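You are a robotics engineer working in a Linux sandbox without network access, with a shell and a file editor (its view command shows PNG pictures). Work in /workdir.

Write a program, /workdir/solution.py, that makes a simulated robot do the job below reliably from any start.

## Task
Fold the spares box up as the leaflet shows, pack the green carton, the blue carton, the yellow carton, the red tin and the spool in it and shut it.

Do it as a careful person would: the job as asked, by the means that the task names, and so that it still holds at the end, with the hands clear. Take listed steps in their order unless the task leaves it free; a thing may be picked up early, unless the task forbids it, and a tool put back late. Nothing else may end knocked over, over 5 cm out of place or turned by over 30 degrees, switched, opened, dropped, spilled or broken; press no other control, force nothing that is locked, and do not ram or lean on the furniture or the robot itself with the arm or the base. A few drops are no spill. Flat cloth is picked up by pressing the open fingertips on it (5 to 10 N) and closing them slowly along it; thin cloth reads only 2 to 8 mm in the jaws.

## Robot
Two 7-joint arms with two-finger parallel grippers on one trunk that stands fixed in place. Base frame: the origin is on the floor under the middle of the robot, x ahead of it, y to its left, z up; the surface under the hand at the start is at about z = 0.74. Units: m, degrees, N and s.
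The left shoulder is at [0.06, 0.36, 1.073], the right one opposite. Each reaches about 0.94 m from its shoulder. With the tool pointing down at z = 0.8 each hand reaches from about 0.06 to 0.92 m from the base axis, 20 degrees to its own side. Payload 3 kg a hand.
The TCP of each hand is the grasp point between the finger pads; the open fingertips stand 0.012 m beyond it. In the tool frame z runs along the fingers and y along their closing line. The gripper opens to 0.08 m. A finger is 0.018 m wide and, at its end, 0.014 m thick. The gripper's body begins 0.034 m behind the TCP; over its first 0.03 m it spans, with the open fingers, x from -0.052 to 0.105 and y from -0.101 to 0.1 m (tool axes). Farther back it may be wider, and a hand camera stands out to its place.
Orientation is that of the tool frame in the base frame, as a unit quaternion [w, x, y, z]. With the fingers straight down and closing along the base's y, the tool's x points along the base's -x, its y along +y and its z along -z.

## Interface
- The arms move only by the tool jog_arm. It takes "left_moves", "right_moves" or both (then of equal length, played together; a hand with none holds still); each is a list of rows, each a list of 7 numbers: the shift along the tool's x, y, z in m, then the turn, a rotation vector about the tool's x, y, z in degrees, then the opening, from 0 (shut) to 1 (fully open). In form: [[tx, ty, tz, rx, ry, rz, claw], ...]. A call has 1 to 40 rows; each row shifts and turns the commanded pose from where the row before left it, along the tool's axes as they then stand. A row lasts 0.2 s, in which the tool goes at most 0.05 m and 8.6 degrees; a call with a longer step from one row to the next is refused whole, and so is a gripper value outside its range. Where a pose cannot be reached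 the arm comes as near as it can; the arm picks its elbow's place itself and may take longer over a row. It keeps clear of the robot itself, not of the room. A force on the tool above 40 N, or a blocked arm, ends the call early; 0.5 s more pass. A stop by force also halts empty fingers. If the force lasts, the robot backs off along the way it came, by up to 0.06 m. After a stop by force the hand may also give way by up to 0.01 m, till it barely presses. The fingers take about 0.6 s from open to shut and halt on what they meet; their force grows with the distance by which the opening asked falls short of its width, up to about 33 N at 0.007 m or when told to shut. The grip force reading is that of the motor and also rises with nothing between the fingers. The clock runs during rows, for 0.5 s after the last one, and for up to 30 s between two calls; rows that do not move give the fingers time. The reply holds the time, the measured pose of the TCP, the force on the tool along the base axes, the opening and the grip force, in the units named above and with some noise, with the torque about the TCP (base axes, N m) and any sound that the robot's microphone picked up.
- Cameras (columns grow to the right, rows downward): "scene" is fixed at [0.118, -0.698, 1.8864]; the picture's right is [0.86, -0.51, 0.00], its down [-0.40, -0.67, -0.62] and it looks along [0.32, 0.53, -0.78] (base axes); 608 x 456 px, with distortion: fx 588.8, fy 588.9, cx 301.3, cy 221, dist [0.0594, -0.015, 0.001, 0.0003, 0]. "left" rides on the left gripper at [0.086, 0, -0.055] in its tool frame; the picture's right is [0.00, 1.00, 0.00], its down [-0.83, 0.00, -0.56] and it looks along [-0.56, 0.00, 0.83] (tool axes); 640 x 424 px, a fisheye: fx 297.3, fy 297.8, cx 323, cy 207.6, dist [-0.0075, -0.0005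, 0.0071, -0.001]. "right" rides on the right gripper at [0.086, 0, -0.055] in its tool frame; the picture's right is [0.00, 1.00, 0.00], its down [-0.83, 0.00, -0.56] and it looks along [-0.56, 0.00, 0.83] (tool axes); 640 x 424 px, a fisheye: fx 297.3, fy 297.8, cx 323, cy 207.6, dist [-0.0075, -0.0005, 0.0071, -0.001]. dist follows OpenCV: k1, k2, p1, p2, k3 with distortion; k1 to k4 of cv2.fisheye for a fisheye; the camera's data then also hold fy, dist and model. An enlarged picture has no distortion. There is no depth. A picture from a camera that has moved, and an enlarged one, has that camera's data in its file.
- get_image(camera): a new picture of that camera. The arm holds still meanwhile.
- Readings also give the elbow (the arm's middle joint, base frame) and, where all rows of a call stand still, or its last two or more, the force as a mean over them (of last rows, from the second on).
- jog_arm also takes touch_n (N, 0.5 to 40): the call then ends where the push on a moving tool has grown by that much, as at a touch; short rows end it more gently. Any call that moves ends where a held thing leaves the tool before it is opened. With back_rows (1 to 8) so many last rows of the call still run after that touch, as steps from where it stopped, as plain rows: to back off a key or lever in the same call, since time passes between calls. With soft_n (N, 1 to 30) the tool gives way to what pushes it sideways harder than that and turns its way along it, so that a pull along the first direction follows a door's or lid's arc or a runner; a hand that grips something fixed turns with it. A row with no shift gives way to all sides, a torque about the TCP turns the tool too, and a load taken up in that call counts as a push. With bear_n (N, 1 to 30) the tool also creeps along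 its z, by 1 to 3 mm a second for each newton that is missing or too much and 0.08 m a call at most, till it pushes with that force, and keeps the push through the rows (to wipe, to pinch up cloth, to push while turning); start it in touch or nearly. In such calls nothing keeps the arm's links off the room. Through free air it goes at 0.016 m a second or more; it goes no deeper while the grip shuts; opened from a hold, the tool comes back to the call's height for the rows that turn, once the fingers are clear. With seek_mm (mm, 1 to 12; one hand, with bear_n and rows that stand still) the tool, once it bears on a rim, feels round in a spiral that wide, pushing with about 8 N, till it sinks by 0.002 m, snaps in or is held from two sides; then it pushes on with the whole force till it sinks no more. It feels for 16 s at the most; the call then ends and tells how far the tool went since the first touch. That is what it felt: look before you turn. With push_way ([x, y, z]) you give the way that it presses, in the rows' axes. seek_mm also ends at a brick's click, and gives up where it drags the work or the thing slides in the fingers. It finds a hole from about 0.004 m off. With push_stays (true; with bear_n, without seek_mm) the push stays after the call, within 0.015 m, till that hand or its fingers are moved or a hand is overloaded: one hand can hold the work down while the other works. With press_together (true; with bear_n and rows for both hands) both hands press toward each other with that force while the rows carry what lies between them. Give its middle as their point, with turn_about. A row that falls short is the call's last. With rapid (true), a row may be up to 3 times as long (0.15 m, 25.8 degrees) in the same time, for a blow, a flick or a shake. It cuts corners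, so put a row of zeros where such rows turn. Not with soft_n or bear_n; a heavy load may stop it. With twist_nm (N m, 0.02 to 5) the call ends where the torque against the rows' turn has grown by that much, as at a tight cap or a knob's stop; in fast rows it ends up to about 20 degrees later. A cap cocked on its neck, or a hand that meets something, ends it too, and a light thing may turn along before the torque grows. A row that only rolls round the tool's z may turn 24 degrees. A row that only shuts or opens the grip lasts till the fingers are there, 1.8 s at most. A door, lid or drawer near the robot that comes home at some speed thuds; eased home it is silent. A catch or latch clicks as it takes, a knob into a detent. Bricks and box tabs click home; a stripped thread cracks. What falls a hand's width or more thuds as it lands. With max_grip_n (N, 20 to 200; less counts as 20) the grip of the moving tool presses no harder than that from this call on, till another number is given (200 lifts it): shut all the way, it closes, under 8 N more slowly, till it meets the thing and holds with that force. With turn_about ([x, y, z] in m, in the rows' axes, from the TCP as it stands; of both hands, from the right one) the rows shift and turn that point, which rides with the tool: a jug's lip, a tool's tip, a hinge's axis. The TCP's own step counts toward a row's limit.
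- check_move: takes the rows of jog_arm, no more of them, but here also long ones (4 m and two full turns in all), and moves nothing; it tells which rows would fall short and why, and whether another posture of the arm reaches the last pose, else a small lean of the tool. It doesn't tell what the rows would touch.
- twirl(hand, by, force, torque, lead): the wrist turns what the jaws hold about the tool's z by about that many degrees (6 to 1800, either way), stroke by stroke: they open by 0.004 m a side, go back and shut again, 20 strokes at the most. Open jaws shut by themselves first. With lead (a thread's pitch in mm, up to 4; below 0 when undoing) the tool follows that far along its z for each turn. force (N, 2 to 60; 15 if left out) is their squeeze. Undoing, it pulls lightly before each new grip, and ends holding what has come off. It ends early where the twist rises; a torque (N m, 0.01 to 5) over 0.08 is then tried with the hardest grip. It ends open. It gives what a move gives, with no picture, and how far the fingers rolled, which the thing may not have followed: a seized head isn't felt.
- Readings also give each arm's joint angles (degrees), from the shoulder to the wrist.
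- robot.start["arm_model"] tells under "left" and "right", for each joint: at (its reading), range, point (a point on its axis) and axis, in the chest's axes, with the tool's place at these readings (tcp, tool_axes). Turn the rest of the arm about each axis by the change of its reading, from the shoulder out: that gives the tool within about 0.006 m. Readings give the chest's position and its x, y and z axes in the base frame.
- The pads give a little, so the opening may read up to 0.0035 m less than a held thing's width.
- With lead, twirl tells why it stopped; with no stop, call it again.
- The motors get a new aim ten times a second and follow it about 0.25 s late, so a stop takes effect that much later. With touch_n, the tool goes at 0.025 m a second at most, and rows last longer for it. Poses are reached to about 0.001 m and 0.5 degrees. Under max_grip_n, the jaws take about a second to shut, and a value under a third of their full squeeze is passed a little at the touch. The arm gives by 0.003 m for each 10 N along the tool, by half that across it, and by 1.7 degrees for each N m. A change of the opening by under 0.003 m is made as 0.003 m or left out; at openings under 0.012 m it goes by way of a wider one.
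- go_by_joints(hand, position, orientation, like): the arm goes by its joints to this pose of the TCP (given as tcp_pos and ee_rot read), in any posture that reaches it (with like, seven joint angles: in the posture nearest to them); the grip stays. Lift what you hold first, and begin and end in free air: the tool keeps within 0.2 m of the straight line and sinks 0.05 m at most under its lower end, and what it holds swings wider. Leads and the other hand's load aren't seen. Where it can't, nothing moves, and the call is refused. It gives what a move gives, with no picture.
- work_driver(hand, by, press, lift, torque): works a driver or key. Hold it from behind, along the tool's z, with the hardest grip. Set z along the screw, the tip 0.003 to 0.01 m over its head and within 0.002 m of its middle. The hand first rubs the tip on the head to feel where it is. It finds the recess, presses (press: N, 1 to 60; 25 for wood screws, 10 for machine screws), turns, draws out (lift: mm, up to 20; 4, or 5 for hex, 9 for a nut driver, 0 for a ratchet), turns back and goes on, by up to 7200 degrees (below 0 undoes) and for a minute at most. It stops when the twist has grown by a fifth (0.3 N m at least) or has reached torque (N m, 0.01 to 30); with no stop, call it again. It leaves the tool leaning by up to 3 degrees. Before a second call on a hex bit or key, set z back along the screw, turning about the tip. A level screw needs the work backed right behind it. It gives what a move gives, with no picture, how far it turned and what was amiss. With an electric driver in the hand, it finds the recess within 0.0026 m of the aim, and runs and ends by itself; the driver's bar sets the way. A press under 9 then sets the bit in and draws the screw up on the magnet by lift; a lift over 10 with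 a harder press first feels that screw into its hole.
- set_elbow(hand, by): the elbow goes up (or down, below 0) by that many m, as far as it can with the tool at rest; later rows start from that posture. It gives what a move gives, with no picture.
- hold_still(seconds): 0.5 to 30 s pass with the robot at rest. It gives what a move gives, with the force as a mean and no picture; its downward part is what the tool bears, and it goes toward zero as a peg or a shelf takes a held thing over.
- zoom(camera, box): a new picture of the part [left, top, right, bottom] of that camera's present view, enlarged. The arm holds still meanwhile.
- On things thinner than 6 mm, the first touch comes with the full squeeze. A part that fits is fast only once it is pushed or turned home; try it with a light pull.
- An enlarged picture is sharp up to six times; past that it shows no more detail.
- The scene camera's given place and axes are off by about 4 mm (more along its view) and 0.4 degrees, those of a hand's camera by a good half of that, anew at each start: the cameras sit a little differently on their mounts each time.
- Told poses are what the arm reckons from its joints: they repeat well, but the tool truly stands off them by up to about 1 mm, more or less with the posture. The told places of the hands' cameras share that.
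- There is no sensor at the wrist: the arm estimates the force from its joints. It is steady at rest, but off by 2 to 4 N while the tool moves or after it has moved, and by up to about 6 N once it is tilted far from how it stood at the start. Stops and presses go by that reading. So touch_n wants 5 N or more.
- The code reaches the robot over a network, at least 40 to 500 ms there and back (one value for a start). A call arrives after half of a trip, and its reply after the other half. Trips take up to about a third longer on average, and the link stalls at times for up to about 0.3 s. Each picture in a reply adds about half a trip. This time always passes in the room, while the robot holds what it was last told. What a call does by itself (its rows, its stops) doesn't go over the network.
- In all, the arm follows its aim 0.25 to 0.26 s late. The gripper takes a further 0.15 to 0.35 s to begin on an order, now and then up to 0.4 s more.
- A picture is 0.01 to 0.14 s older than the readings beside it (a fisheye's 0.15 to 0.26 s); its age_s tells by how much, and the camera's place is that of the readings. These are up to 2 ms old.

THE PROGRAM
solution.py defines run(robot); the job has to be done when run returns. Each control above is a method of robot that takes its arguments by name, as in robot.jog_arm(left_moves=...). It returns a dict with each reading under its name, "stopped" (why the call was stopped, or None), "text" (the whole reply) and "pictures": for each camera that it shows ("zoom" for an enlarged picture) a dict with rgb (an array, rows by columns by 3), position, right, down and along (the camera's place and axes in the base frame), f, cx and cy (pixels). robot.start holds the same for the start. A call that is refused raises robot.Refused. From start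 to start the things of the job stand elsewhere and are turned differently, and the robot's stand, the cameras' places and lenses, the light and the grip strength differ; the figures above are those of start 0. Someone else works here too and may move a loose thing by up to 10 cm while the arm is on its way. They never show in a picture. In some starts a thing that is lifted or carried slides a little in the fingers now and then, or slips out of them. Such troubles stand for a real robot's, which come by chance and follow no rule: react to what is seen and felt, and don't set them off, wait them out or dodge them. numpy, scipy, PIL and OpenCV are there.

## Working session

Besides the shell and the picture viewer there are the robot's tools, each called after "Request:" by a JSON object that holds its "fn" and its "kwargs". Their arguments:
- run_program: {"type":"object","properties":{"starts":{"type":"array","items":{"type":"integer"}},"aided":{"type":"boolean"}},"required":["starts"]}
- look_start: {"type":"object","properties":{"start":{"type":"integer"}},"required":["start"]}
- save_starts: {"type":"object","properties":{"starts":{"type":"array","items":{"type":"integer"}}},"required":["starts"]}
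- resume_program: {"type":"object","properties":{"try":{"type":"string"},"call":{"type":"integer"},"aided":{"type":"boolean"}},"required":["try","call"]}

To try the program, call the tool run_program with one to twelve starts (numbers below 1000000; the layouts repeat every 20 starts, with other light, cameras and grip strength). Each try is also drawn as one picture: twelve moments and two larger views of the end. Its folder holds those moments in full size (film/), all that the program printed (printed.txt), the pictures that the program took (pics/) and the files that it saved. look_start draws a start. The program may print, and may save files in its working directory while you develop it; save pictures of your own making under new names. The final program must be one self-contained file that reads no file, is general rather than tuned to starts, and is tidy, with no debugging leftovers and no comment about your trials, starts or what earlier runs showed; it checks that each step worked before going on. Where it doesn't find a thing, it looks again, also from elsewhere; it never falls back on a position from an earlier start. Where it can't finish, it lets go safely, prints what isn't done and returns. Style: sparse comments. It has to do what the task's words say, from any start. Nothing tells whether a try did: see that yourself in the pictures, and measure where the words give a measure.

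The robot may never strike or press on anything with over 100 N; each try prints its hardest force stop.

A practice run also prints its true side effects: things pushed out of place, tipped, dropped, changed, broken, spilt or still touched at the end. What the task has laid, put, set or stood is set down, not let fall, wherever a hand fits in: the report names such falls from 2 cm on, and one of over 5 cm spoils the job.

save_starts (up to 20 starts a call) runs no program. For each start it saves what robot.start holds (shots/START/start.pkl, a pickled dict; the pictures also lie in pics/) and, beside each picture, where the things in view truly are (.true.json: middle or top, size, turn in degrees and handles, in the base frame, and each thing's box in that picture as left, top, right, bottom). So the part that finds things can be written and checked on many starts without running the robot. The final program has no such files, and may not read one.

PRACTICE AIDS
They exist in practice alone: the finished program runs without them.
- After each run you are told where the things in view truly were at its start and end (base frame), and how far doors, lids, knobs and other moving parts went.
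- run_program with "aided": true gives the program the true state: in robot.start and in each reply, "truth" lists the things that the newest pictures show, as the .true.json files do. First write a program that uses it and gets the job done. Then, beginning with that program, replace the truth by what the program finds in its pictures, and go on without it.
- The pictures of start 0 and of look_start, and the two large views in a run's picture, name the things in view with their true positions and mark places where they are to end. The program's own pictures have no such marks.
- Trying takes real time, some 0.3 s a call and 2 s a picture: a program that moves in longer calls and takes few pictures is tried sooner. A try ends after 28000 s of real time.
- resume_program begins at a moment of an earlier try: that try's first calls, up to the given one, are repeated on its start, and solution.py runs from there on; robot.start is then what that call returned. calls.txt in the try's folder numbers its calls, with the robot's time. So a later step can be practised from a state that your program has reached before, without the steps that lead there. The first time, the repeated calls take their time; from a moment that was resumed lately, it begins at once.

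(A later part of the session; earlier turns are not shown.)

```bash
cd /workdir; ls; cat lib2.py
```

```text
exp_a.py
exp_b.py
exp_c.py
exp_d.py
exp_d_roll.py
exp_e.py
exp_f.py
kin.py
lib0.py
lib1.py
lib2.py
pics
runs
shots
solution.py
start0
tmp
import numpy as np, cv2, pickle
from scipy.spatial.transform import Rotation as Rot

def save(name, pic):
    cv2.imwrite(name + '.png', cv2.cvtColor(pic['rgb'], cv2.COLOR_RGB2BGR))
def q2R(q):
    return Rot.from_quat([q[1], q[2], q[3], q[0]]).as_matrix()
DOWN = np.array([[-1., 0, 0], [0, 1, 0], [0, 0, -1]])
def Rx(a): return Rot.from_euler('x', a, degrees=True).as_matrix()
def Ry(a): return Rot.from_euler('y', a, degrees=True).as_matrix()
def Rz(a): return Rot.from_euler('z', a, degrees=True).as_matrix()
def V(*a): return np.array(a, float)

def project(pic, P):
    d = np.asarray(P, float) - pic['position']
    x, y, z = d @ np.array(pic['right']), d @ np.array(pic['down']), d @ np.array(pic['along'])
    f, fy = pic['f'], pic.get('fy', pic['f'])
    k = pic.get('dist')
    if pic.get('model') == 'fisheye':
        r = np.hypot(x, y) + 1e-12
        t = np.arctan2(r, z)
        t2 = t * t
        s = t * (1 + t2 * (k[0] + t2 * (k[1] + t2 * (k[2] + t2 * k[3])))) / r
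        a, b = x * s, y * s
    else:
        z = np.maximum(z, 1e-3)
        a, b = x / z, y / z
        if k is not None:
            r2 = a * a + b * b
            s = 1 + r2 * (k[0] + r2 * (k[1] + r2 * k[4]))
            a, b = (a * s + 2 * k[2] * a * b + k[3] * (r2 + 2 * a * a),
                    b * s + k[2] * (r2 + 2 * b * b) + 2 * k[3] * a * b)
    return np.stack([pic['cx'] + f * a, pic['cy'] + fy * b], -1)

SHORT = {'right side': 'Rs', 'left side': 'Ls', 'right front ear': 'Rfe', 'left front ear': 'Lfe', 'right back ear': 'Rbe', 'left back ear': 'Lbe',
         'front wall': 'fw', 'wall top': 'wt', 'inner wall': 'iw', 'back wall': 'bw', 'lid': 'lid', 'right lid wing': 'Rw', 'left lid wing': 'Lw', 'lid flap': 'fl'}

class Rig:
    def __init__(self, robot):
        self.robot = robot
        self.n = 0; self.lax = False
        self.take(robot.start)
        self.cmd = {h: (self.pos(h), self.rot(h)) for h in ('left', 'right')}
        self.claw = {h: min(1, self.r[h + '_finger_gap'] / 0.08) for h in self.cmd}
        self.c, self.B = V(0, 0, 0), np.eye(3)

    def take(self, r):
        self.r = r
        if 'truth' in r:
            self.T = {t['name']: t for t in r['truth']}
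    def pos(self, h): return np.array(self.r[h + '_tcp_pos'])
    def rot(self, h): return q2R(self.r[h + '_ee_rot'])
    def force(self, h): return np.array(self.r.get(h + '_mean force', self.r[h + '_contact_force']))
    def W(self, p): return self.c + self.B @ (np.asarray(p, float) / 1000)
    def L(self, p): return self.B.T @ (p - self.c) * 1000

    def rows(self, h, path, step, astep):
        p, R = self.cmd[h]
        rows = []
        for q, Q, *claw in path:
            if claw: self.claw[h] = claw[0]
            rv = Rot.from_matrix(R.T @ Q).as_rotvec()
            n = int(max(1, np.ceil(np.linalg.norm(q - p) / step), np.ceil(np.degrees(np.linalg.norm(rv)) / astep)))
            for i in range(n):
                rows.append([*(R.T @ (q - p) / n), *(np.degrees(rv) / n), self.claw[h]])
                R = R @ Rot.from_rotvec(rv / n).as_matrix()
            p = q
        self.cmd[h] = (p, R)
        return rows

    def go(self, step=0.04, astep=8, wait=0, left=None, right=None, **kw):
        rows = {h: self.rows(h, p, step, astep) for h, p in (('left', left), ('right', right)) if p is not None}
        n = max(len(x) for x in rows.values()) + wait
        for h in rows:
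            rows[h] += [[0] * 6 + [self.claw[h]]] * (n - len(rows[h]))
        for i in range(0, n, 40):
            self.take(self.robot.jog_arm(**{h + '_moves': [list(map(float, x)) for x in rows[h][i:i + 40]] for h in rows}, **kw))
            self.n += 1
            if 'out of reach' in self.r['text']:
                raise RuntimeError([l for l in self.r['text'].split('\n') if 'reach' in l or 'joint angles' in l])
            if self.r['stopped']:
                if 'touch_n' not in kw and not self.lax:
                    self.say('STOPPED', 'left', 'right'); self.shot('stop'); raise RuntimeError('stop')
                break
        if self.r['stopped'] or 'bear_n' in kw or 'soft_n' in kw:
            for h in (self.cmd if self.r['stopped'] else rows):
                self.cmd[h] = (self.pos(h), self.rot(h))
        return self.r['stopped']

    def say(self, tag, *hands):
        s = f"{tag} t={self.r['t']:.0f}"
        for h in hands:
            s += f" | {h[0]} {np.round(self.L(self.pos(h)), 1).tolist()} e{np.round(self.B.T @ (self.pos(h) - self.cmd[h][0]) * 1000, 1).tolist()} F{np.round(self.B.T @ self.force(h), 1).tolist()}"
        if hasattr(self, 'T'):
            s += ' | ' + ' '.join(f"{SHORT[n[11:]]}={t['now']:.0f}" for n, t in self.T.items() if 'now' in t and abs(t['now']) > 0.5)
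            b = self.T.get('spares box')
            if b: s += f" box{np.round(self.L(np.array(b['centre']))).astype(int).tolist()} y{b['yaw']:.0f} t{b['tilt']}"
        if self.r['stopped']: s += ' STOP ' + str(self.r['stopped'])[:(60 if 'as was asked' in self.r['stopped'] else 300)]
        for l in self.r['text'].split('\n'):
            if not l.startswith(('t:', 'left_', 'right_', 'chest', 'left joints', 'right joints', 'stopped in', 'stops so far')) and 'times; it has' not in l: s += ' // ' + l[:260]
        print(s)

    def shot(self, name, cam='scene', at=(0, 0, 20), size=0.2):
        pic = self.robot.start['pictures']['scene'] if cam == 'scene' and 'scene' in self.robot.start['pictures'] else None
        if pic is None:
            r = self.robot.get_image(camera=cam); pic = r['pictures'][cam]
            if cam != 'scene':
                save(name, pic); self.T = {t['name']: t for t in r.get('truth', [])}; return
            self.robot.start['pictures']['scene'] = pic
        u, v = project(pic, self.W(at)); s = size * pic['f'] / np.linalg.norm(self.W(at) - pic['position'])
        r = self.robot.zoom(camera=cam, box=[int(max(0, u - s)), int(max(0, v - s * .75)), int(min(607, u + s)), int(min(455, v + s * .75))])
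        save(name, r['pictures']['zoom'])
        self.T = {t['name']: t for t in r.get('truth', [])}

    def frame_from_truth(self):
        b = self.T['spares box']
        self.c, self.B = V(b['centre'][0], b['centre'][1], 0.74), Rz(b['yaw'])

    def tool(self, cam_dir, lean_dir=0, lean=0):
        """tool pointing down, its +x (camera) toward box heading cam_dir, top leaning toward heading lean_dir"""
        return self.B @ Rz(lean_dir) @ Ry(lean) @ Rz(cam_dir - lean_dir + 180) @ DOWN

    def tip(self, p, R, off=(0, 0, 12)):
        return self.W(p) - R @ (np.array(off, float) / 1000), R

    def press(self, h, n, rows=5):
        p, R = self.cmd[h]
        self.take(self.robot.jog_arm(**{h + '_moves': [[0] * 6 + [self.claw[h]]] * rows}, bear_n=n, push_stays=True, push_way=list(R.T @ V(0, 0, -1))))
        self.cmd[h] = (self.pos(h), R)

    def unpress(self, h, up=0.03):
        p, R = self.cmd[h]
        self.go(**{h: [(p + V(0, 0, up), R)]}, step=0.01, wait=1)
        self.cmd[h] = (self.pos(h), R)

class Flap:
    """a panel lying flat, hinge hx from the centre on heading s, L long"""
    def __init__(self, g, h, s, hx, L, y=0):
        self.g, self.h, self.s, self.hx, self.L, self.y, self.dz, self.dx = g, h, s, hx, L, y, 0, 0
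    def at(self, x, z, lean=0):
        return self.g.tip(Rz(self.s) @ V(x + self.dx, self.y, z + self.dz), self.g.tool(self.s, self.s, lean), (-9, 0, 12))
    def go(self, pts, **kw): return self.g.go(**{self.h: [self.at(*p) for p in pts]}, **kw)
    def out(self): return self.g.B @ Rz(self.s)[:, 0]
    def table(self):
        e = self.hx + self.L
        self.go([(e + 8, -4)], step=0.0008, touch_n=4)
        self.dz = self.g.L(self.g.pos(self.h))[2] - 12
    def preload(self, z, want):
        g = self.g; e = self.hx + self.L
        self.go([(e + 4, z)], step=0.003, wait=2)
        f0 = g.force(self.h) @ self.out(); x = e - 4
        for i in range(6):
            self.go([(x, z)], step=0.002, wait=3)
            f = g.force(self.h) @ self.out() - f0
            if f > want - 1.5: break
            x -= min(3, (want - f) / 1.6)
        print('  preload', i, round(x - e, 1), round(f, 1))
        return x - e, f
    def first(self, top=32):
        k, f = self.preload(0.3, 12)
        self.go([(self.hx + k - 5 * t + self.L * np.cos(t), 0.3 + self.L * np.sin(t)) for t in np.radians(np.linspace(0, top, 5)[1:])]); self.g.say('p1', self.h)
        self.dx += k + f / 1.6
        e = self.hx + self.L
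        self.go([(e + 6, self.L * 0.4), (e + 6, 2)]); self.g.say('rest')
    def arc(self, a, k0, lean_end):
        t = np.radians(a); L = self.L
        lean = np.interp(a, [45, 110], [0, lean_end])
        d = np.interp(a, [10, 80], [6, 9]); k = np.interp(a, [30, 80], [k0, 1])
        if a < 90 - lean:
            x = L * np.cos(t) + 1.5 * np.sin(t) - d * np.sin(np.radians(lean))
            z = L * np.sin(t) - 1.5 * np.cos(t) - d * np.cos(np.radians(lean))
        else:
            r = L - 9 + np.interp(a, [120, 170], [0, 3]); up = 1.5 + 18 * np.sin(np.radians(max(0, a + lean - 180)))
            x = r * np.cos(t) + up * np.sin(t); z = r * np.sin(t) - up * np.cos(t)
        return self.hx + x - k, 1.5 + z, lean

def hold(g, H, s, x, lean, n=22, claw=1, y=0):
    R = g.tool(s, s, lean); p = Rz(s) @ V(x, y, 0)
    g.go(**{H: [(*g.tip(p + V(0, 0, 70), R, (9, 0, 12)), claw), g.tip(p + V(0, 0, 7), R, (9, 0, 12))]})
    g.go(**{H: [g.tip(p + V(0, 0, 2), R, (9, 0, 12))]}, step=0.0008)
    g.press(H, n); g.say('hold', H)
    if g.force(H)[2] < n - 6: raise RuntimeError('no hold')

def ear(g, P, sx, sy, final, r=40, gap=44, z=8):
    def at(x, y, a, lean, z=z):
        hd = np.degrees(np.arctan2(sy * np.sin(np.radians(a)), sx * np.cos(np.radians(a))))
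        return g.tip((sx * x, sy * y, z), g.tool(hd, hd, lean), (-9, 0, 12))
    def arc(a, out=0, z=z):
        t = np.radians(a); c, s = np.cos(t), np.sin(t)
        if a <= 90:
            q = r - gap / 2 - 6.75; k = 1.5 + out
            return at(91.5 - q * s + k * c, 65.7 + q * c + k * s, a, 14, z)
        q = r - 6.75
        return at(91.5 - q * s + 1.5 * c + gap / 2, 65.7 + q * c + 1.5 * s, 90, 14 - (a - 90) / 8, z)
    g.go(**{P: [(*arc(0, 30, 70), gap / 80), arc(0, 30), arc(0, 12)]})
    for aa in ((0, 10, 20, 30), (40, 50, 60), (70, 80, 90), (100, 115, 130)):
        if g.go(**{P: [arc(a) for a in aa]}, step=0.01): raise RuntimeError('stop')
    end = at(91.5, 30, 90, 8); fin = at(87, 30, 90, 8)
    g.go(**{P: [end]}, step=0.01)
    g.go(**{P: [(*fin, final / 80)]}, wait=2); g.say('pinch %.1f %.1f' % (g.r[P + '_finger_gap'] * 1000, g.r[P + '_grasp_force']), P)
    g.go(**{P: [(*end, gap / 80)]}, wait=1)
    g.go(**{P: [arc(a) for a in (130, 110, 90)] + [arc(90, 12), arc(90, 12, 70)]}, step=0.015); g.say('rest')
```

```bash
cd /workdir; for f in exp_a.py exp_b.py exp_c.py exp_d_roll.py exp_e.py exp_f.py kin.py; do echo "#### $f"; cat $f; done; echo; echo '#### 031'; diff <(cat lib2.py) runs/031_start8/solution.py | sed 's/^> //' 
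```

```text
#### exp_a.py
class Flap:
    """a panel lying flat, hinge hx from the centre on heading s, L long"""
    def __init__(self, g, h, s, hx, L, y=0):
        self.g, self.h, self.s, self.hx, self.L, self.y, self.dz, self.dx = g, h, s, hx, L, y, 0, 0
    def at(self, x, z, lean=0):
        return self.g.tip(Rz(self.s) @ V(x + self.dx, self.y, z + self.dz), self.g.tool(self.s, self.s, lean), (-9, 0, 12))
    def go(self, pts, **kw): return self.g.go(**{self.h: [self.at(*p) for p in pts]}, **kw)
    def out(self): return self.g.B @ Rz(self.s)[:, 0]
    def table(self):
        e = self.hx + self.L
        self.go([(e + 8, -4)], step=0.0008, touch_n=4)
        self.dz = self.g.L(self.g.pos(self.h))[2] - 12
    def preload(self, z, want):
        g = self.g; e = self.hx + self.L
        self.go([(e + 4, z)], step=0.003, wait=2)
        f0 = g.force(self.h) @ self.out(); x = e - 4
        for i in range(6):
            self.go([(x, z)], step=0.002, wait=3)
            f = g.force(self.h) @ self.out() - f0
            if f > want - 1.5: break
            x -= min(3, (want - f) / 1.6)
        print('  preload', i, round(x - e, 1), round(f, 1))
        return x - e, f
    def first(self, top=32):
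        k, f = self.preload(0.3, 9)
        self.go([(self.hx + k + self.L * np.cos(t), 0.3 + self.L * np.sin(t)) for t in np.radians(np.linspace(0, top, 5)[1:])]); self.g.say('p1', self.h)
        self.dx += k + f / 1.6
        e = self.hx + self.L
        self.go([(e + 6, self.L * 0.4), (e + 6, 2)]); self.g.say('rest')
    def arc(self, a, k0, lean_end):
        t = np.radians(a); L = self.L
        lean = np.interp(a, [45, 110], [0, lean_end])
        d = np.interp(a, [10, 80], [6, 9]); k = np.interp(a, [30, 80], [k0, 1])
        if a < 90 - lean:
            x = L * np.cos(t) + 1.5 * np.sin(t) - d * np.sin(np.radians(lean))
            z = L * np.sin(t) - 1.5 * np.cos(t) - d * np.cos(np.radians(lean))
        else:
            r = L - 9 + np.interp(a, [120, 170], [0, 3]); up = 1.5 + 18 * np.sin(np.radians(max(0, a + lean - 180)))
            x = r * np.cos(t) + up * np.sin(t); z = r * np.sin(t) - up * np.cos(t)
        return self.hx + x - k, 1.5 + z, lean

def hold(g, H, s, x, lean, n=22):
    R = g.tool(s, s, lean); p = Rz(s) @ V(x, 0, 0)
    g.go(**{H: [(*g.tip(p + V(0, 0, 60), R, (9, 0, 12)), 1), g.tip(p + V(0, 0, 6), R, (9, 0, 12))]})
    g.press(H, n)

def side(g, P, H, s):
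    f = Flap(g, P, s, 91.5, 41.8)
    g.go(**{P: [(*f.at(141, 60), 1), f.at(141, 5)]})
    hold(g, H, s + 180, 45, 22)
    f.table(); f.first()
    k, _ = f.preload(1, 7); f.dx += k + 4
    f.go([f.arc(a, 4, 20) for a in range(18, 91, 9)], step=0.008); g.say('90', P)
    f.go([f.arc(a, 4, 20) for a in range(99, 136, 9)], step=0.008); g.say('135', P)
    g.unpress(H); R = g.cmd[H][1]
    g.go(**{H: [(g.cmd[H][0] + V(0, 0, 0.04), R), (g.cmd[H][0] + V(0, 0, 0.04) - 0.07 * f.out(), R)]})
    for a in (145, 155, 165, 175):
        f.go([f.arc(a, 4, 20)], step=0.005, wait=2); g.say(a, P)
    g.shot('fold%d' % s, at=(0, 0, 20))
    f.go([f.arc(a, 4, 20) for a in (160, 140, 120, 100, 80)] + [(115, 50, 20)], step=0.015, wait=1); g.say('rest')

def run(robot):
    g = Rig(robot); g.frame_from_truth()
    g.go(left=[(*g.tip((-160, 0, 80), g.tool(180)), 1)], right=[(*g.tip((160, 0, 80), g.tool(0)), 1)])
    g.shot('s0', at=(0, 0, 20))
    side(g, 'right', 'left', 0)
    g.frame_from_truth()
    side(g, 'left', 'right', 180)
    g.shot('s3', at=(0, 0, 20)); g.say('end')
#### exp_b.py
def hold(g, H, s, x, lean, n=22, claw=1):
    R = g.tool(s, s, lean); p = Rz(s) @ V(x, 0, 0)
    g.go(**{H: [(*g.tip(p + V(0, 0, 70), R, (9, 0, 12)), claw), g.tip(p + V(0, 0, 6), R, (9, 0, 12))]})
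    g.press(H, n)

def ear(g, P, sx, sy, final, r=40, gap=44, z=8):
    def at(x, y, a, lean, z=z):
        hd = np.degrees(np.arctan2(sy * np.sin(np.radians(a)), sx * np.cos(np.radians(a))))
        return g.tip((sx * x, sy * y, z), g.tool(hd, hd, lean), (-9, 0, 12))
    def arc(a, out=0, z=z):
        t = np.radians(a); c, s = np.cos(t), np.sin(t)
        if a <= 90:
            q = r - gap / 2 - 6.75; k = 1.5 + out
            return at(91.5 - q * s + k * c, 65.7 + q * c + k * s, a, 14, z)
        q = r - 6.75
        return at(91.5 - q * s + 1.5 * c + gap / 2, 65.7 + q * c + 1.5 * s, 90, 14 - (a - 90) / 8, z)
    g.go(**{P: [(*arc(0, 14, 70), gap / 80), arc(0, 14)]})
    for aa in ((0, 10, 20, 30), (40, 50, 60), (70, 80, 90), (100, 115, 130)):
        if g.go(**{P: [arc(a) for a in aa]}, step=0.01): raise RuntimeError('stop')
        g.say(aa[-1], P)
    end = at(91.5, 30, 90, 8)
    g.go(**{P: [end]}, step=0.01); g.say('in', P)
    g.go(**{P: [(*end, final / 80)]}, wait=2); g.say('pinch %.1f %.1f' % (g.r[P + '_finger_gap'] * 1000, g.r[P + '_grasp_force']), P)
    g.go(**{P: [(*end, gap / 80)]}, wait=1)
    g.go(**{P: [arc(a) for a in (130, 110, 90)] + [arc(90, 12), arc(90, 12, 70)]}, step=0.015); g.say('rest')

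def run(robot):
    g = Rig(robot); g.frame_from_truth()
    g.go(left=[g.tip((-120, -60, 120), g.tool(180)), g.tip((0, -140, 120), g.tool(-90))], right=[g.tip((120, 80, 120), g.tool(0)), g.tip((0, 160, 120), g.tool(90))])
    hold(g, 'right', 90, 150, 10); g.shot('e0'); g.frame_from_truth()
    ear(g, 'left', 1, -1, 24); g.shot('e1')
    g.go(left=[g.tip((0, -140, 120), g.tool(-90))])
    ear(g, 'left', -1, -1, 18); g.shot('e2'); g.say('end')
#### exp_c.py
def run(robot):
    g = Rig(robot); g.frame_from_truth()
    g.unpress('right', 0.08)
    g.go(left=[g.tip((0, -140, 120), g.tool(-90))])
    hold(g, 'left', -90, 140, 10); g.shot('e1'); g.frame_from_truth()
    ear(g, 'right', 1, 1, 20)
    g.go(right=[g.tip((0, 140, 120), g.tool(90))])
    ear(g, 'right', -1, 1, 24)
    g.unpress('left', 0.08)
    g.go(right=[g.tip((0, 140, 120), g.tool(90))])
    g.shot('e2'); g.say('ears'); g.frame_from_truth()
    f = Flap(g, 'left', -90, 69, 93.2)
    g.go(left=[(*f.at(170, 60), 1), f.at(170, 5)])
    hold(g, 'right', 90, 15, 8, 26)
    f.table()
    k, F = f.preload(0.3, 11)
    f.go([(f.hx + k + f.L * np.cos(t), 0.3 + f.L * np.sin(t)) for t in np.radians([6, 12, 18, 24, 30])]); g.say('p1', 'left', 'right'); g.shot('f1')
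    f.dx += k + F / 1.6
    f.go([(f.hx + f.L * np.cos(t) + 3, f.L * np.sin(t)) for t in np.radians([20, 10])] + [(170, 2)]); g.say('rest')
    k, _ = f.preload(1, 6); f.dx += k + 4
    for aa in ((9, 18, 27, 36, 45), (54, 63, 72), (81, 90)):
        f.go([(*f.arc(a, 4, 20)[:2], np.interp(a, [20, 70], [0, 25])) for a in aa], step=0.012); g.say(aa[-1], 'left')
    g.shot('f2')
    f.go([f.arc(a, 4, 20) for a in (75, 60, 45, 30)] + [(170, 70, 0)], step=0.02); g.say('rest')
    g.unpress('right', 0.08); g.shot('f3'); g.say('end')
#### exp_d_roll.py
def run(robot):
    g = Rig(robot); g.frame_from_truth()
    hold(g, 'right', 90, 190, 15)
    G = 44; R = g.tool(0); P = 'left'
    A = lambda y, z: g.tip((0, y - G / 2, z), R)
    u = lambda a: V(-np.cos(np.radians(a)), np.sin(np.radians(a)))
    def roll(al, psi, r=36):
        be = min(max(psi - al - 12, 0.7 * (psi - al)), 90)
        P2 = V(-69, 1.5) + 43 * u(al) + 7 * u(al + be)
        if psi < 109: c = P2 + 40 * u(psi) + 1.5 * u(psi - 90) - (40.5 - r) * u(109) - V(13.5, 0)
        elif psi <= 180: c = P2 + r * u(psi) + 1.5 * u(psi - 90) - V(13.5, 0)
        else: c = P2 + np.interp(psi, [180, 230], [r - 13.5, 28]) * u(psi) + 1.5 * u(psi - 90)
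        return A(*c)
    g.go(left=[g.tip((0, -200, 130), g.tool(-90)), (*A(-170, 130), G / 80), A(-170, 50)])
    first = [roll(a, a + 14, 33) for a in range(32, 79, 9)] + [A(-80, 80), A(-68, 76), A(-59, 68), A(-55, 59), A(-54, 48), A(-54, 44)]
    g.go(left=first[:-3], step=0.012); g.say('I', P)
    g.go(left=first[-3:], step=0.006); g.say('II', P)
    g.go(left=first[-2:4:-1] + [A(-135, 76)], step=0.012); g.say('rest', P)
    for pp in (((47, 86), (55, 100), (62, 114)), ((69, 128), (76, 141)), ((80, 160),), ((82, 180),), ((83, 195),), ((84, 210),), ((85, 225),)):
        g.go(left=[roll(*p) for p in pp], step=0.006); g.say(pp[-1], P)
    g.shot('r1', size=0.15); g.shot('r1h', 'left')
    g.unpress('right', 0.06)
    for gap in (35, 22, 14, 8):
        g.go(left=[(*g.tip((0, -65.5, 22), R), gap / 80)], wait=2); g.say('gap %.1f %.1f' % (g.r[P + '_finger_gap'] * 1000, g.r[P + '_grasp_force']), P)
    g.shot('r2', size=0.15); g.shot('r2h', 'left')
    g.go(left=[(*g.tip((0, -65.5, 22), R), 30 / 80)], wait=3); g.say('open', P)
#### exp_e.py
def run(robot):
    g = Rig(robot); g.frame_from_truth(); P = 'left'
    R = g.tool(-90)
    g.go(left=[(*g.tip((0, -65, 90), R), 1), g.tip((0, -65, 51), R)])
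    for z in (46, 44, 42, 40, 38, 36):
        g.go(left=[g.tip((0, -65, z), R)], step=0.0008, wait=2); g.say(z, P)
    print(g.r['text'])
    g.go(left=[g.tip((0, -65, 90), R)]); g.say('up')
    g.go(right=[g.tip((0, 40, 80), g.tool(90))], left=[g.tip((0, -220, 150), R)]); g.shot('r4h', 'right'); g.say('end')
    pic = robot.get_image(camera='right')['pictures']['right']; u, v = project(pic, g.W((50, -62, 10)))
    save('z', robot.zoom(camera='right', box=[int(u - 60), int(v - 50), int(u + 60), int(v + 30)])['pictures']['zoom'])
#### exp_f.py
def wing(g, P, H, s, top):
    y = 188 if s == 0 else -188
    f = Flap(g, P, s, 86.5, 34.3, y)
    g.go(**{P: [(*f.at(129, 70), 0.35), f.at(129, 5)]})
    hold(g, H, s + 180, 45, 22, 26, y=-y)
    f.table(); f.first()
    k, _ = f.preload(0.4, 7); f.dx += k + 4
    f.go([f.arc(a, 4, 20) for a in range(18, 91, 9)], step=0.008); g.say('90', P)
    aa = list(range(99, top, 9)) + [top]
    f.go([f.arc(a, 4, 20) for a in aa], step=0.008); g.say(top, P)
    f.go([f.arc(a, 4, 20) for a in (130, 110, 90, 70)] + [(115, 70, 20)], step=0.015, wait=1); g.say('rest')
    g.unpress(H, 0.08)

def run(robot):
    g = Rig(robot); g.frame_from_truth()
    g.go(left=[g.tip((-120, -120, 150), g.tool(180)), g.tip((-140, 100, 150), g.tool(180))], right=[g.tip((120, 188, 150), g.tool(0))])
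    g.shot('w0', at=(0, 150, 20))
    wing(g, 'right', 'left', 0, 145); g.shot('w1', at=(0, 150, 20)); g.frame_from_truth()
    g.go(right=[g.tip((100, 188, 100), g.tool(0, 0, 20))])
    wing(g, 'left', 'right', 180, 145); g.shot('w2', at=(0, 150, 20)); g.frame_from_truth()
    g.go(left=[g.tip((-100, 60, 150), g.tool(180)), g.tip((0, 50, 150), g.tool(-90))], right=[g.tip((100, 290, 150), g.tool(0)), g.tip((0, 290, 100), g.tool(90))])
    P, H = 'right', 'left'
    f = Flap(g, P, 90, 240, 34)
    g.go(**{P: [(*f.at(282, 70), 1), f.at(282, 5)]})
    hold(g, H, -90, -160, 20, 26); g.shot('w3', at=(0, 150, 20))
    f.table(); f.first()
    k, _ = f.preload(0.4, 7); f.dx += k + 4
    f.go([f.arc(a, 4, 25) for a in range(18, 73, 9)], step=0.008); g.say('72', P)
    f.go([(285, 25, 10)]); g.unpress(H)
    hold(g, H, -90, -118, 18)
    f.go([f.arc(a, 4, 25) for a in range(45, 136, 9)], step=0.008); g.say(135, P)
    f.go([f.arc(a, 4, 25) for a in (145, 155, 160)], step=0.008); g.say(160, P)
    f.go([f.arc(a, 4, 25) for a in (130, 110, 90, 70)] + [(275, 70, 20)], step=0.015, wait=1); g.say('rest')
    g.unpress(H, 0.08); g.shot('w4', at=(0, 150, 20)); g.say('end')
#### kin.py
from lib1 import *
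M = pickle.load(open('/workdir/shots/8/start.pkl', 'rb'))['arm_model']
CH = V(0, 0, 1.073)
def fk(h, q):
    m = M[h]; R = np.eye(3); t = np.zeros(3); pts = []; axs = []
    for i in range(7):
        a = np.array(m['axis'][i]); a /= np.linalg.norm(a); p = np.array(m['point'][i])
        pts.append(R @ p + t + CH); axs.append(R @ a)
        r = cv2.Rodrigues(a * np.radians(q[i] - m['at'][i]))[0]
        t = R @ (p - r @ p) + t; R = R @ r
    return R @ np.array(m['tcp']) + t + CH, R @ np.array(m['tool_axes']).T, np.array(pts), np.array(axs)
def ik(h, q, p, R, it=60):
    q = np.array(q, float); rg = np.array(M[h]['range'])
    for _ in range(it):
        P, Q, pts, axs = fk(h, q)
        e = np.r_[p - P, 0.3 * cv2.Rodrigues(R @ Q.T)[0].ravel()]
        if np.linalg.norm(e) < 2e-4: break
        J = np.vstack([np.cross(axs, P - pts).T, 0.3 * axs.T])
        dq = J.T @ np.linalg.solve(J @ J.T + 1e-4 * np.eye(6), e)
        dq *= min(1, 0.15 / np.abs(dq).max())
        q = np.clip(q + np.degrees(dq), rg[:, 0], rg[:, 1])
    return q, np.linalg.norm(e)
def spheres(h, q):
    P, R, pts, axs = fk(h, q)
    out = []
    def cap(a, b, r, n=5):
        for s in np.linspace(0, 1, n): out.append([*(a + s * (b - a)), r])
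    T = lambda x, y, z: P + R @ V(x, y, z) / 1000
    cap(T(0, -80, -55), T(0, 80, -55), 0.023, 9); cap(T(0, -75, -88), T(0, 75, -88), 0.025, 9)
    cap(T(-40, 0, -55), T(-40, 0, -70), 0.018, 2); cap(T(93, 0, -65), T(30, 0, -92), 0.018, 4)
    cap(T(0, 0, -145), T(0, 0, -250), 0.046); cap(T(0, 0, 0), T(0, 0, -20), 0.02, 2)
    cap(T(-30, 30, -135), T(-52, 52, -135), 0.025, 2); cap(T(30, 30, -135), T(52, 52, -135), 0.0, 2)
    w = pts[5]; a6 = axs[5]; a5 = (w - pts[3]); a5 = axs[4] * np.sign(axs[4] @ a5)
    sg = SG[h]
    cap(w - 0.02 * sg * a6, w + 0.07 * sg * a6, 0.052, 4); cap(w, T(0, 0, -207), 0.05, 3)
    cap(w + 0.085 * sg * a6 - 0.05 * a5, w + 0.06 * sg * a6 - 0.2 * a5, 0.03); cap(w - 0.2 * a5, w - 0.36 * a5, 0.06)
    cap(pts[3] - 0.06 * axs[3], pts[3] + 0.06 * axs[3], 0.06, 3); cap(pts[2], pts[0], 0.06, 6)
    return np.array(out)
SG = {'left': 1, 'right': 1}
def clear(ql, qr):
    a, b = spheres('left', ql), spheres('right', qr)
    d = np.linalg.norm(a[:, None, :3] - b[None, :, :3], axis=-1) - a[:, None, 3] - b[None, :, 3]
    return d.min(), np.unravel_index(d.argmin(), d.shape)
HOME = {h: np.array(M[h]['at']) for h in M}
if __name__ == '__main__':
    ql = [12.6, 46.5, 16.1, 99.4, -1.8, 45.4, -134.0]; qr = [28.6, 29.6, 11.0, 129.5, -14.6, 22.1, 32.0]
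    for sl in (1, -1):
        for sr in (1, -1):
            SG.update(left=sl, right=sr); print(sl, sr, clear(ql, qr))
    for h, q in (('left', ql), ('right', qr), ('left', [20.3, 6.9, 30.9, 139.6, -6.3, 34.6, 76.2]), ('right', [1.2, 47.0, 29.3, 110.2, 9.4, 26.0, -96.3])):
        P, R, pts, axs = fk(h, q); print(P.round(4), ik(h, HOME[h], P, R)[0].round(1), q, axs[5].round(2))
def tool(yaw, cam, ld=0, lean=0):
    return Rz(yaw + ld) @ Ry(lean) @ Rz(cam - ld + 180) @ DOWN
def solve(h, p, R):
    best = None
    for d in (0, -120, 120):
        q0 = HOME[h].copy(); q0[6] = np.clip(q0[6] + d - 40, -200, 110)
        q, e = ik(h, q0, p, R)
        if e < 1e-3 and (best is None or abs(q[2]) < abs(best[2])): best = q
    return best

#### 031
160,161c160,161
<         k, f = self.preload(0.3, 12)
<         self.go([(self.hx + k - 5 * t + self.L * np.cos(t), 0.3 + self.L * np.sin(t)) for t in np.radians(np.linspace(0, top, 5)[1:])]); self.g.say('p1', self.h)
---
        k, f = self.preload(0.3, 9)
        self.go([(self.hx + k + self.L * np.cos(t), 0.3 + self.L * np.sin(t)) for t in np.radians(np.linspace(0, top, 5)[1:])]); self.g.say('p1', self.h)
177,178c177,178
< def hold(g, H, s, x, lean, n=22, claw=1, y=0):
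<     R = g.tool(s, s, lean); p = Rz(s) @ V(x, y, 0)
---
def hold(g, H, s, x, lean, n=22, claw=1):
    R = g.tool(s, s, lean); p = Rz(s) @ V(x, 0, 0)
203a204,212
def run(robot):
    g = Rig(robot); g.frame_from_truth(); P = 'left'
    R = g.tool(0)
    def pinch(gap, z, tilt=0, wait=2):
        g.go(left=[(*g.tip((0, -65.5, z), g.tool(0, -90, tilt)), gap / 80)], wait=wait, step=0.005, astep=4); g.say('z %d tilt %d gap %.1f %.1f' % (z, tilt, g.r[P + '_finger_gap'] * 1000, g.r[P + '_grasp_force']), P)
    pinch(34, 14); pinch(30, 8); pinch(16, 8); pinch(4, 9); pinch(4, 9, 8); pinch(4, 8, -6); pinch(4, 8)
    g.shot('r2', size=0.15); g.shot('r2h', 'left')
    pinch(30, 8)
    g.go(left=[g.tip((0, -65.5, 90), R)]); g.shot('r3h', 'left'); g.say('end')
```

```bash
cd /workdir; ls runs/032_start8 runs/032_start8/pics | head -40; ls pics tmp start0 start0/pics; cat shots/8/pics/000_scene.true.json | head -c 5000
```

```text
runs/032_start8:
calls.txt
film
film.png
pics
printed.txt
r4h.png
solution.py
z.png

runs/032_start8/pics:
200_left.json
200_left.png
211_right.json
211_right.png
212_right.json
212_right.png
213_zoom.json
213_zoom.png
pics:

start0:
pics

start0/pics:
000_left.json
000_left.png
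000_right.json
000_right.png
000_scene.json
000_scene.png

tmp:
hand.png
hand.py
leaf.png
ori.py
rect.png
rect.py
scenes0.png
scenes1.png
top.py
tops.png
v.png
{"time_s": 0.0, "things": [{"name": "spares box", "centre": [0.547, 0.023, 0.741], "size": [0.183, 0.138, 0.003], "yaw": -160.0, "tilt": 0, "foot_top_z": [0.74, 0.743], "box": [242, 203, 342, 262]}, {"name": "green carton", "centre": [0.585, 0.343, 0.757], "size": [0.075, 0.028, 0.026], "yaw": -111.0, "tilt": 0, "foot_top_z": [0.744, 0.77], "box": [255, 147, 267, 169]}, {"name": "spares box inside", "top": [0.547, 0.021, 0.743], "size": [0.156, 0.101], "yaw": -160.0}, {"name": "blue carton", "centre": [0.51, 0.372, 0.757], "size": [0.048, 0.036, 0.026], "yaw": -111.0, "tilt": 0, "foot_top_z": [0.744, 0.77], "box": [224, 149, 239, 166]}, {"name": "yellow carton", "centre": [0.44, 0.4, 0.756], "size": [0.04, 0.032, 0.024], "yaw": -111.0, "tilt": 0, "foot_top_z": [0.744, 0.768], "box": [196, 151, 210, 166]}, {"name": "red tin", "centre": [0.521, -0.39, 0.755], "size": [0.044, 0.044, 0.022], "yaw": 104.0, "tilt": 0, "foot_top_z": [0.744, 0.766], "box": [353, 342, 378, 369]}, {"name": "spool", "centre": [0.618, -0.365, 0.756], "size": [0.042, 0.042, 0.024], "yaw": 104.0, "tilt": 0, "foot_top_z": [0.744, 0.768], "box": [394, 317, 418, 343]}, {"name": "grey spares tray", "centre": [0.515, 0.371, 0.747], "size": [0.15, 0.26, 0.014], "yaw": -111.0, "tilt": 0, "foot_top_z": [0.74, 0.754], "box": [181, 145, 281, 177]}, {"name": "spares box inner wall", "centre": [0.5, 0.155, 0.741], "handles": [[0.496, 0.167, 0.741]], "moves": "turns", "axis": [0.94, 0.33, 0.0], "pivot": [0.507, 0.135, 0.741], "now": -0.0, "shut_open": [90.0, 0.0], "box": [220, 189, 287, 223]}, {"name": "spares box wall top", "centre": [0.508, 0.132, 0.741],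 "moves": "turns", "axis": [0.94, 0.33, 0.0], "pivot": [0.509, 0.129, 0.741], "now": -0.0, "shut_open": [90.0, 0.0], "box": [230, 195, 289, 224]}, {"name": "spares box lid flap", "centre": [0.633, -0.22, 0.741], "handles": [[0.636, -0.229, 0.741]], "moves": "turns", "axis": [-0.94, -0.33, 0.0], "pivot": [0.627, -0.203, 0.741], "now": 0.0, "shut_open": [90.0, 0.0], "box": [341, 264, 405, 306]}, {"name": "spares box front wall", "centre": [0.516, 0.108, 0.741], "moves": "turns", "axis": [0.94, 0.33, 0.0], "pivot": [0.524, 0.088, 0.741], "now": -0.0, "shut_open": [90.0, 0.0], "box": [230, 195, 301, 233]}, {"name": "spares box lid", "centre": [0.606, -0.143, 0.741], "moves": "turns", "axis": [-0.94, -0.33, 0.0], "pivot": [0.584, -0.083, 0.741], "now": -0.0, "shut_open": [90.0, 0.0], "box": [296, 237, 397, 301]}, {"name": "spares box right front ear", "centre": [0.409, 0.073, 0.741], "handles": [[0.406, 0.094, 0.741]], "moves": "turns", "axis": [0.94, 0.33, 0.0], "pivot": [0.418, 0.047, 0.741], "now": -0.0, "shut_open": [90.0, 0.0], "box": [217, 223, 242, 241]}, {"name": "spares box right lid wing", "centre": [0.51, -0.18, 0.741], "handles": [[0.503, -0.193, 0.741]], "moves": "turns", "axis": [-0.33, 0.94, 0.0], "pivot": [0.524, -0.172, 0.741], "now": 0.0, "shut_open": [90.0, 0.0], "box": [296, 271, 337, 305]}, {"name": "spares box left front ear", "centre": [0.622, 0.148, 0.741], "handles": [[0.607, 0.165, 0.741]], "moves": "turns", "axis": [0.94, 0.33, 0.0], "pivot": [0.632, 0.123, 0.741], "now": -0.0, "shut_open": [90.0, 0.0], "box": [289, 190, 315, 203]}]}
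```

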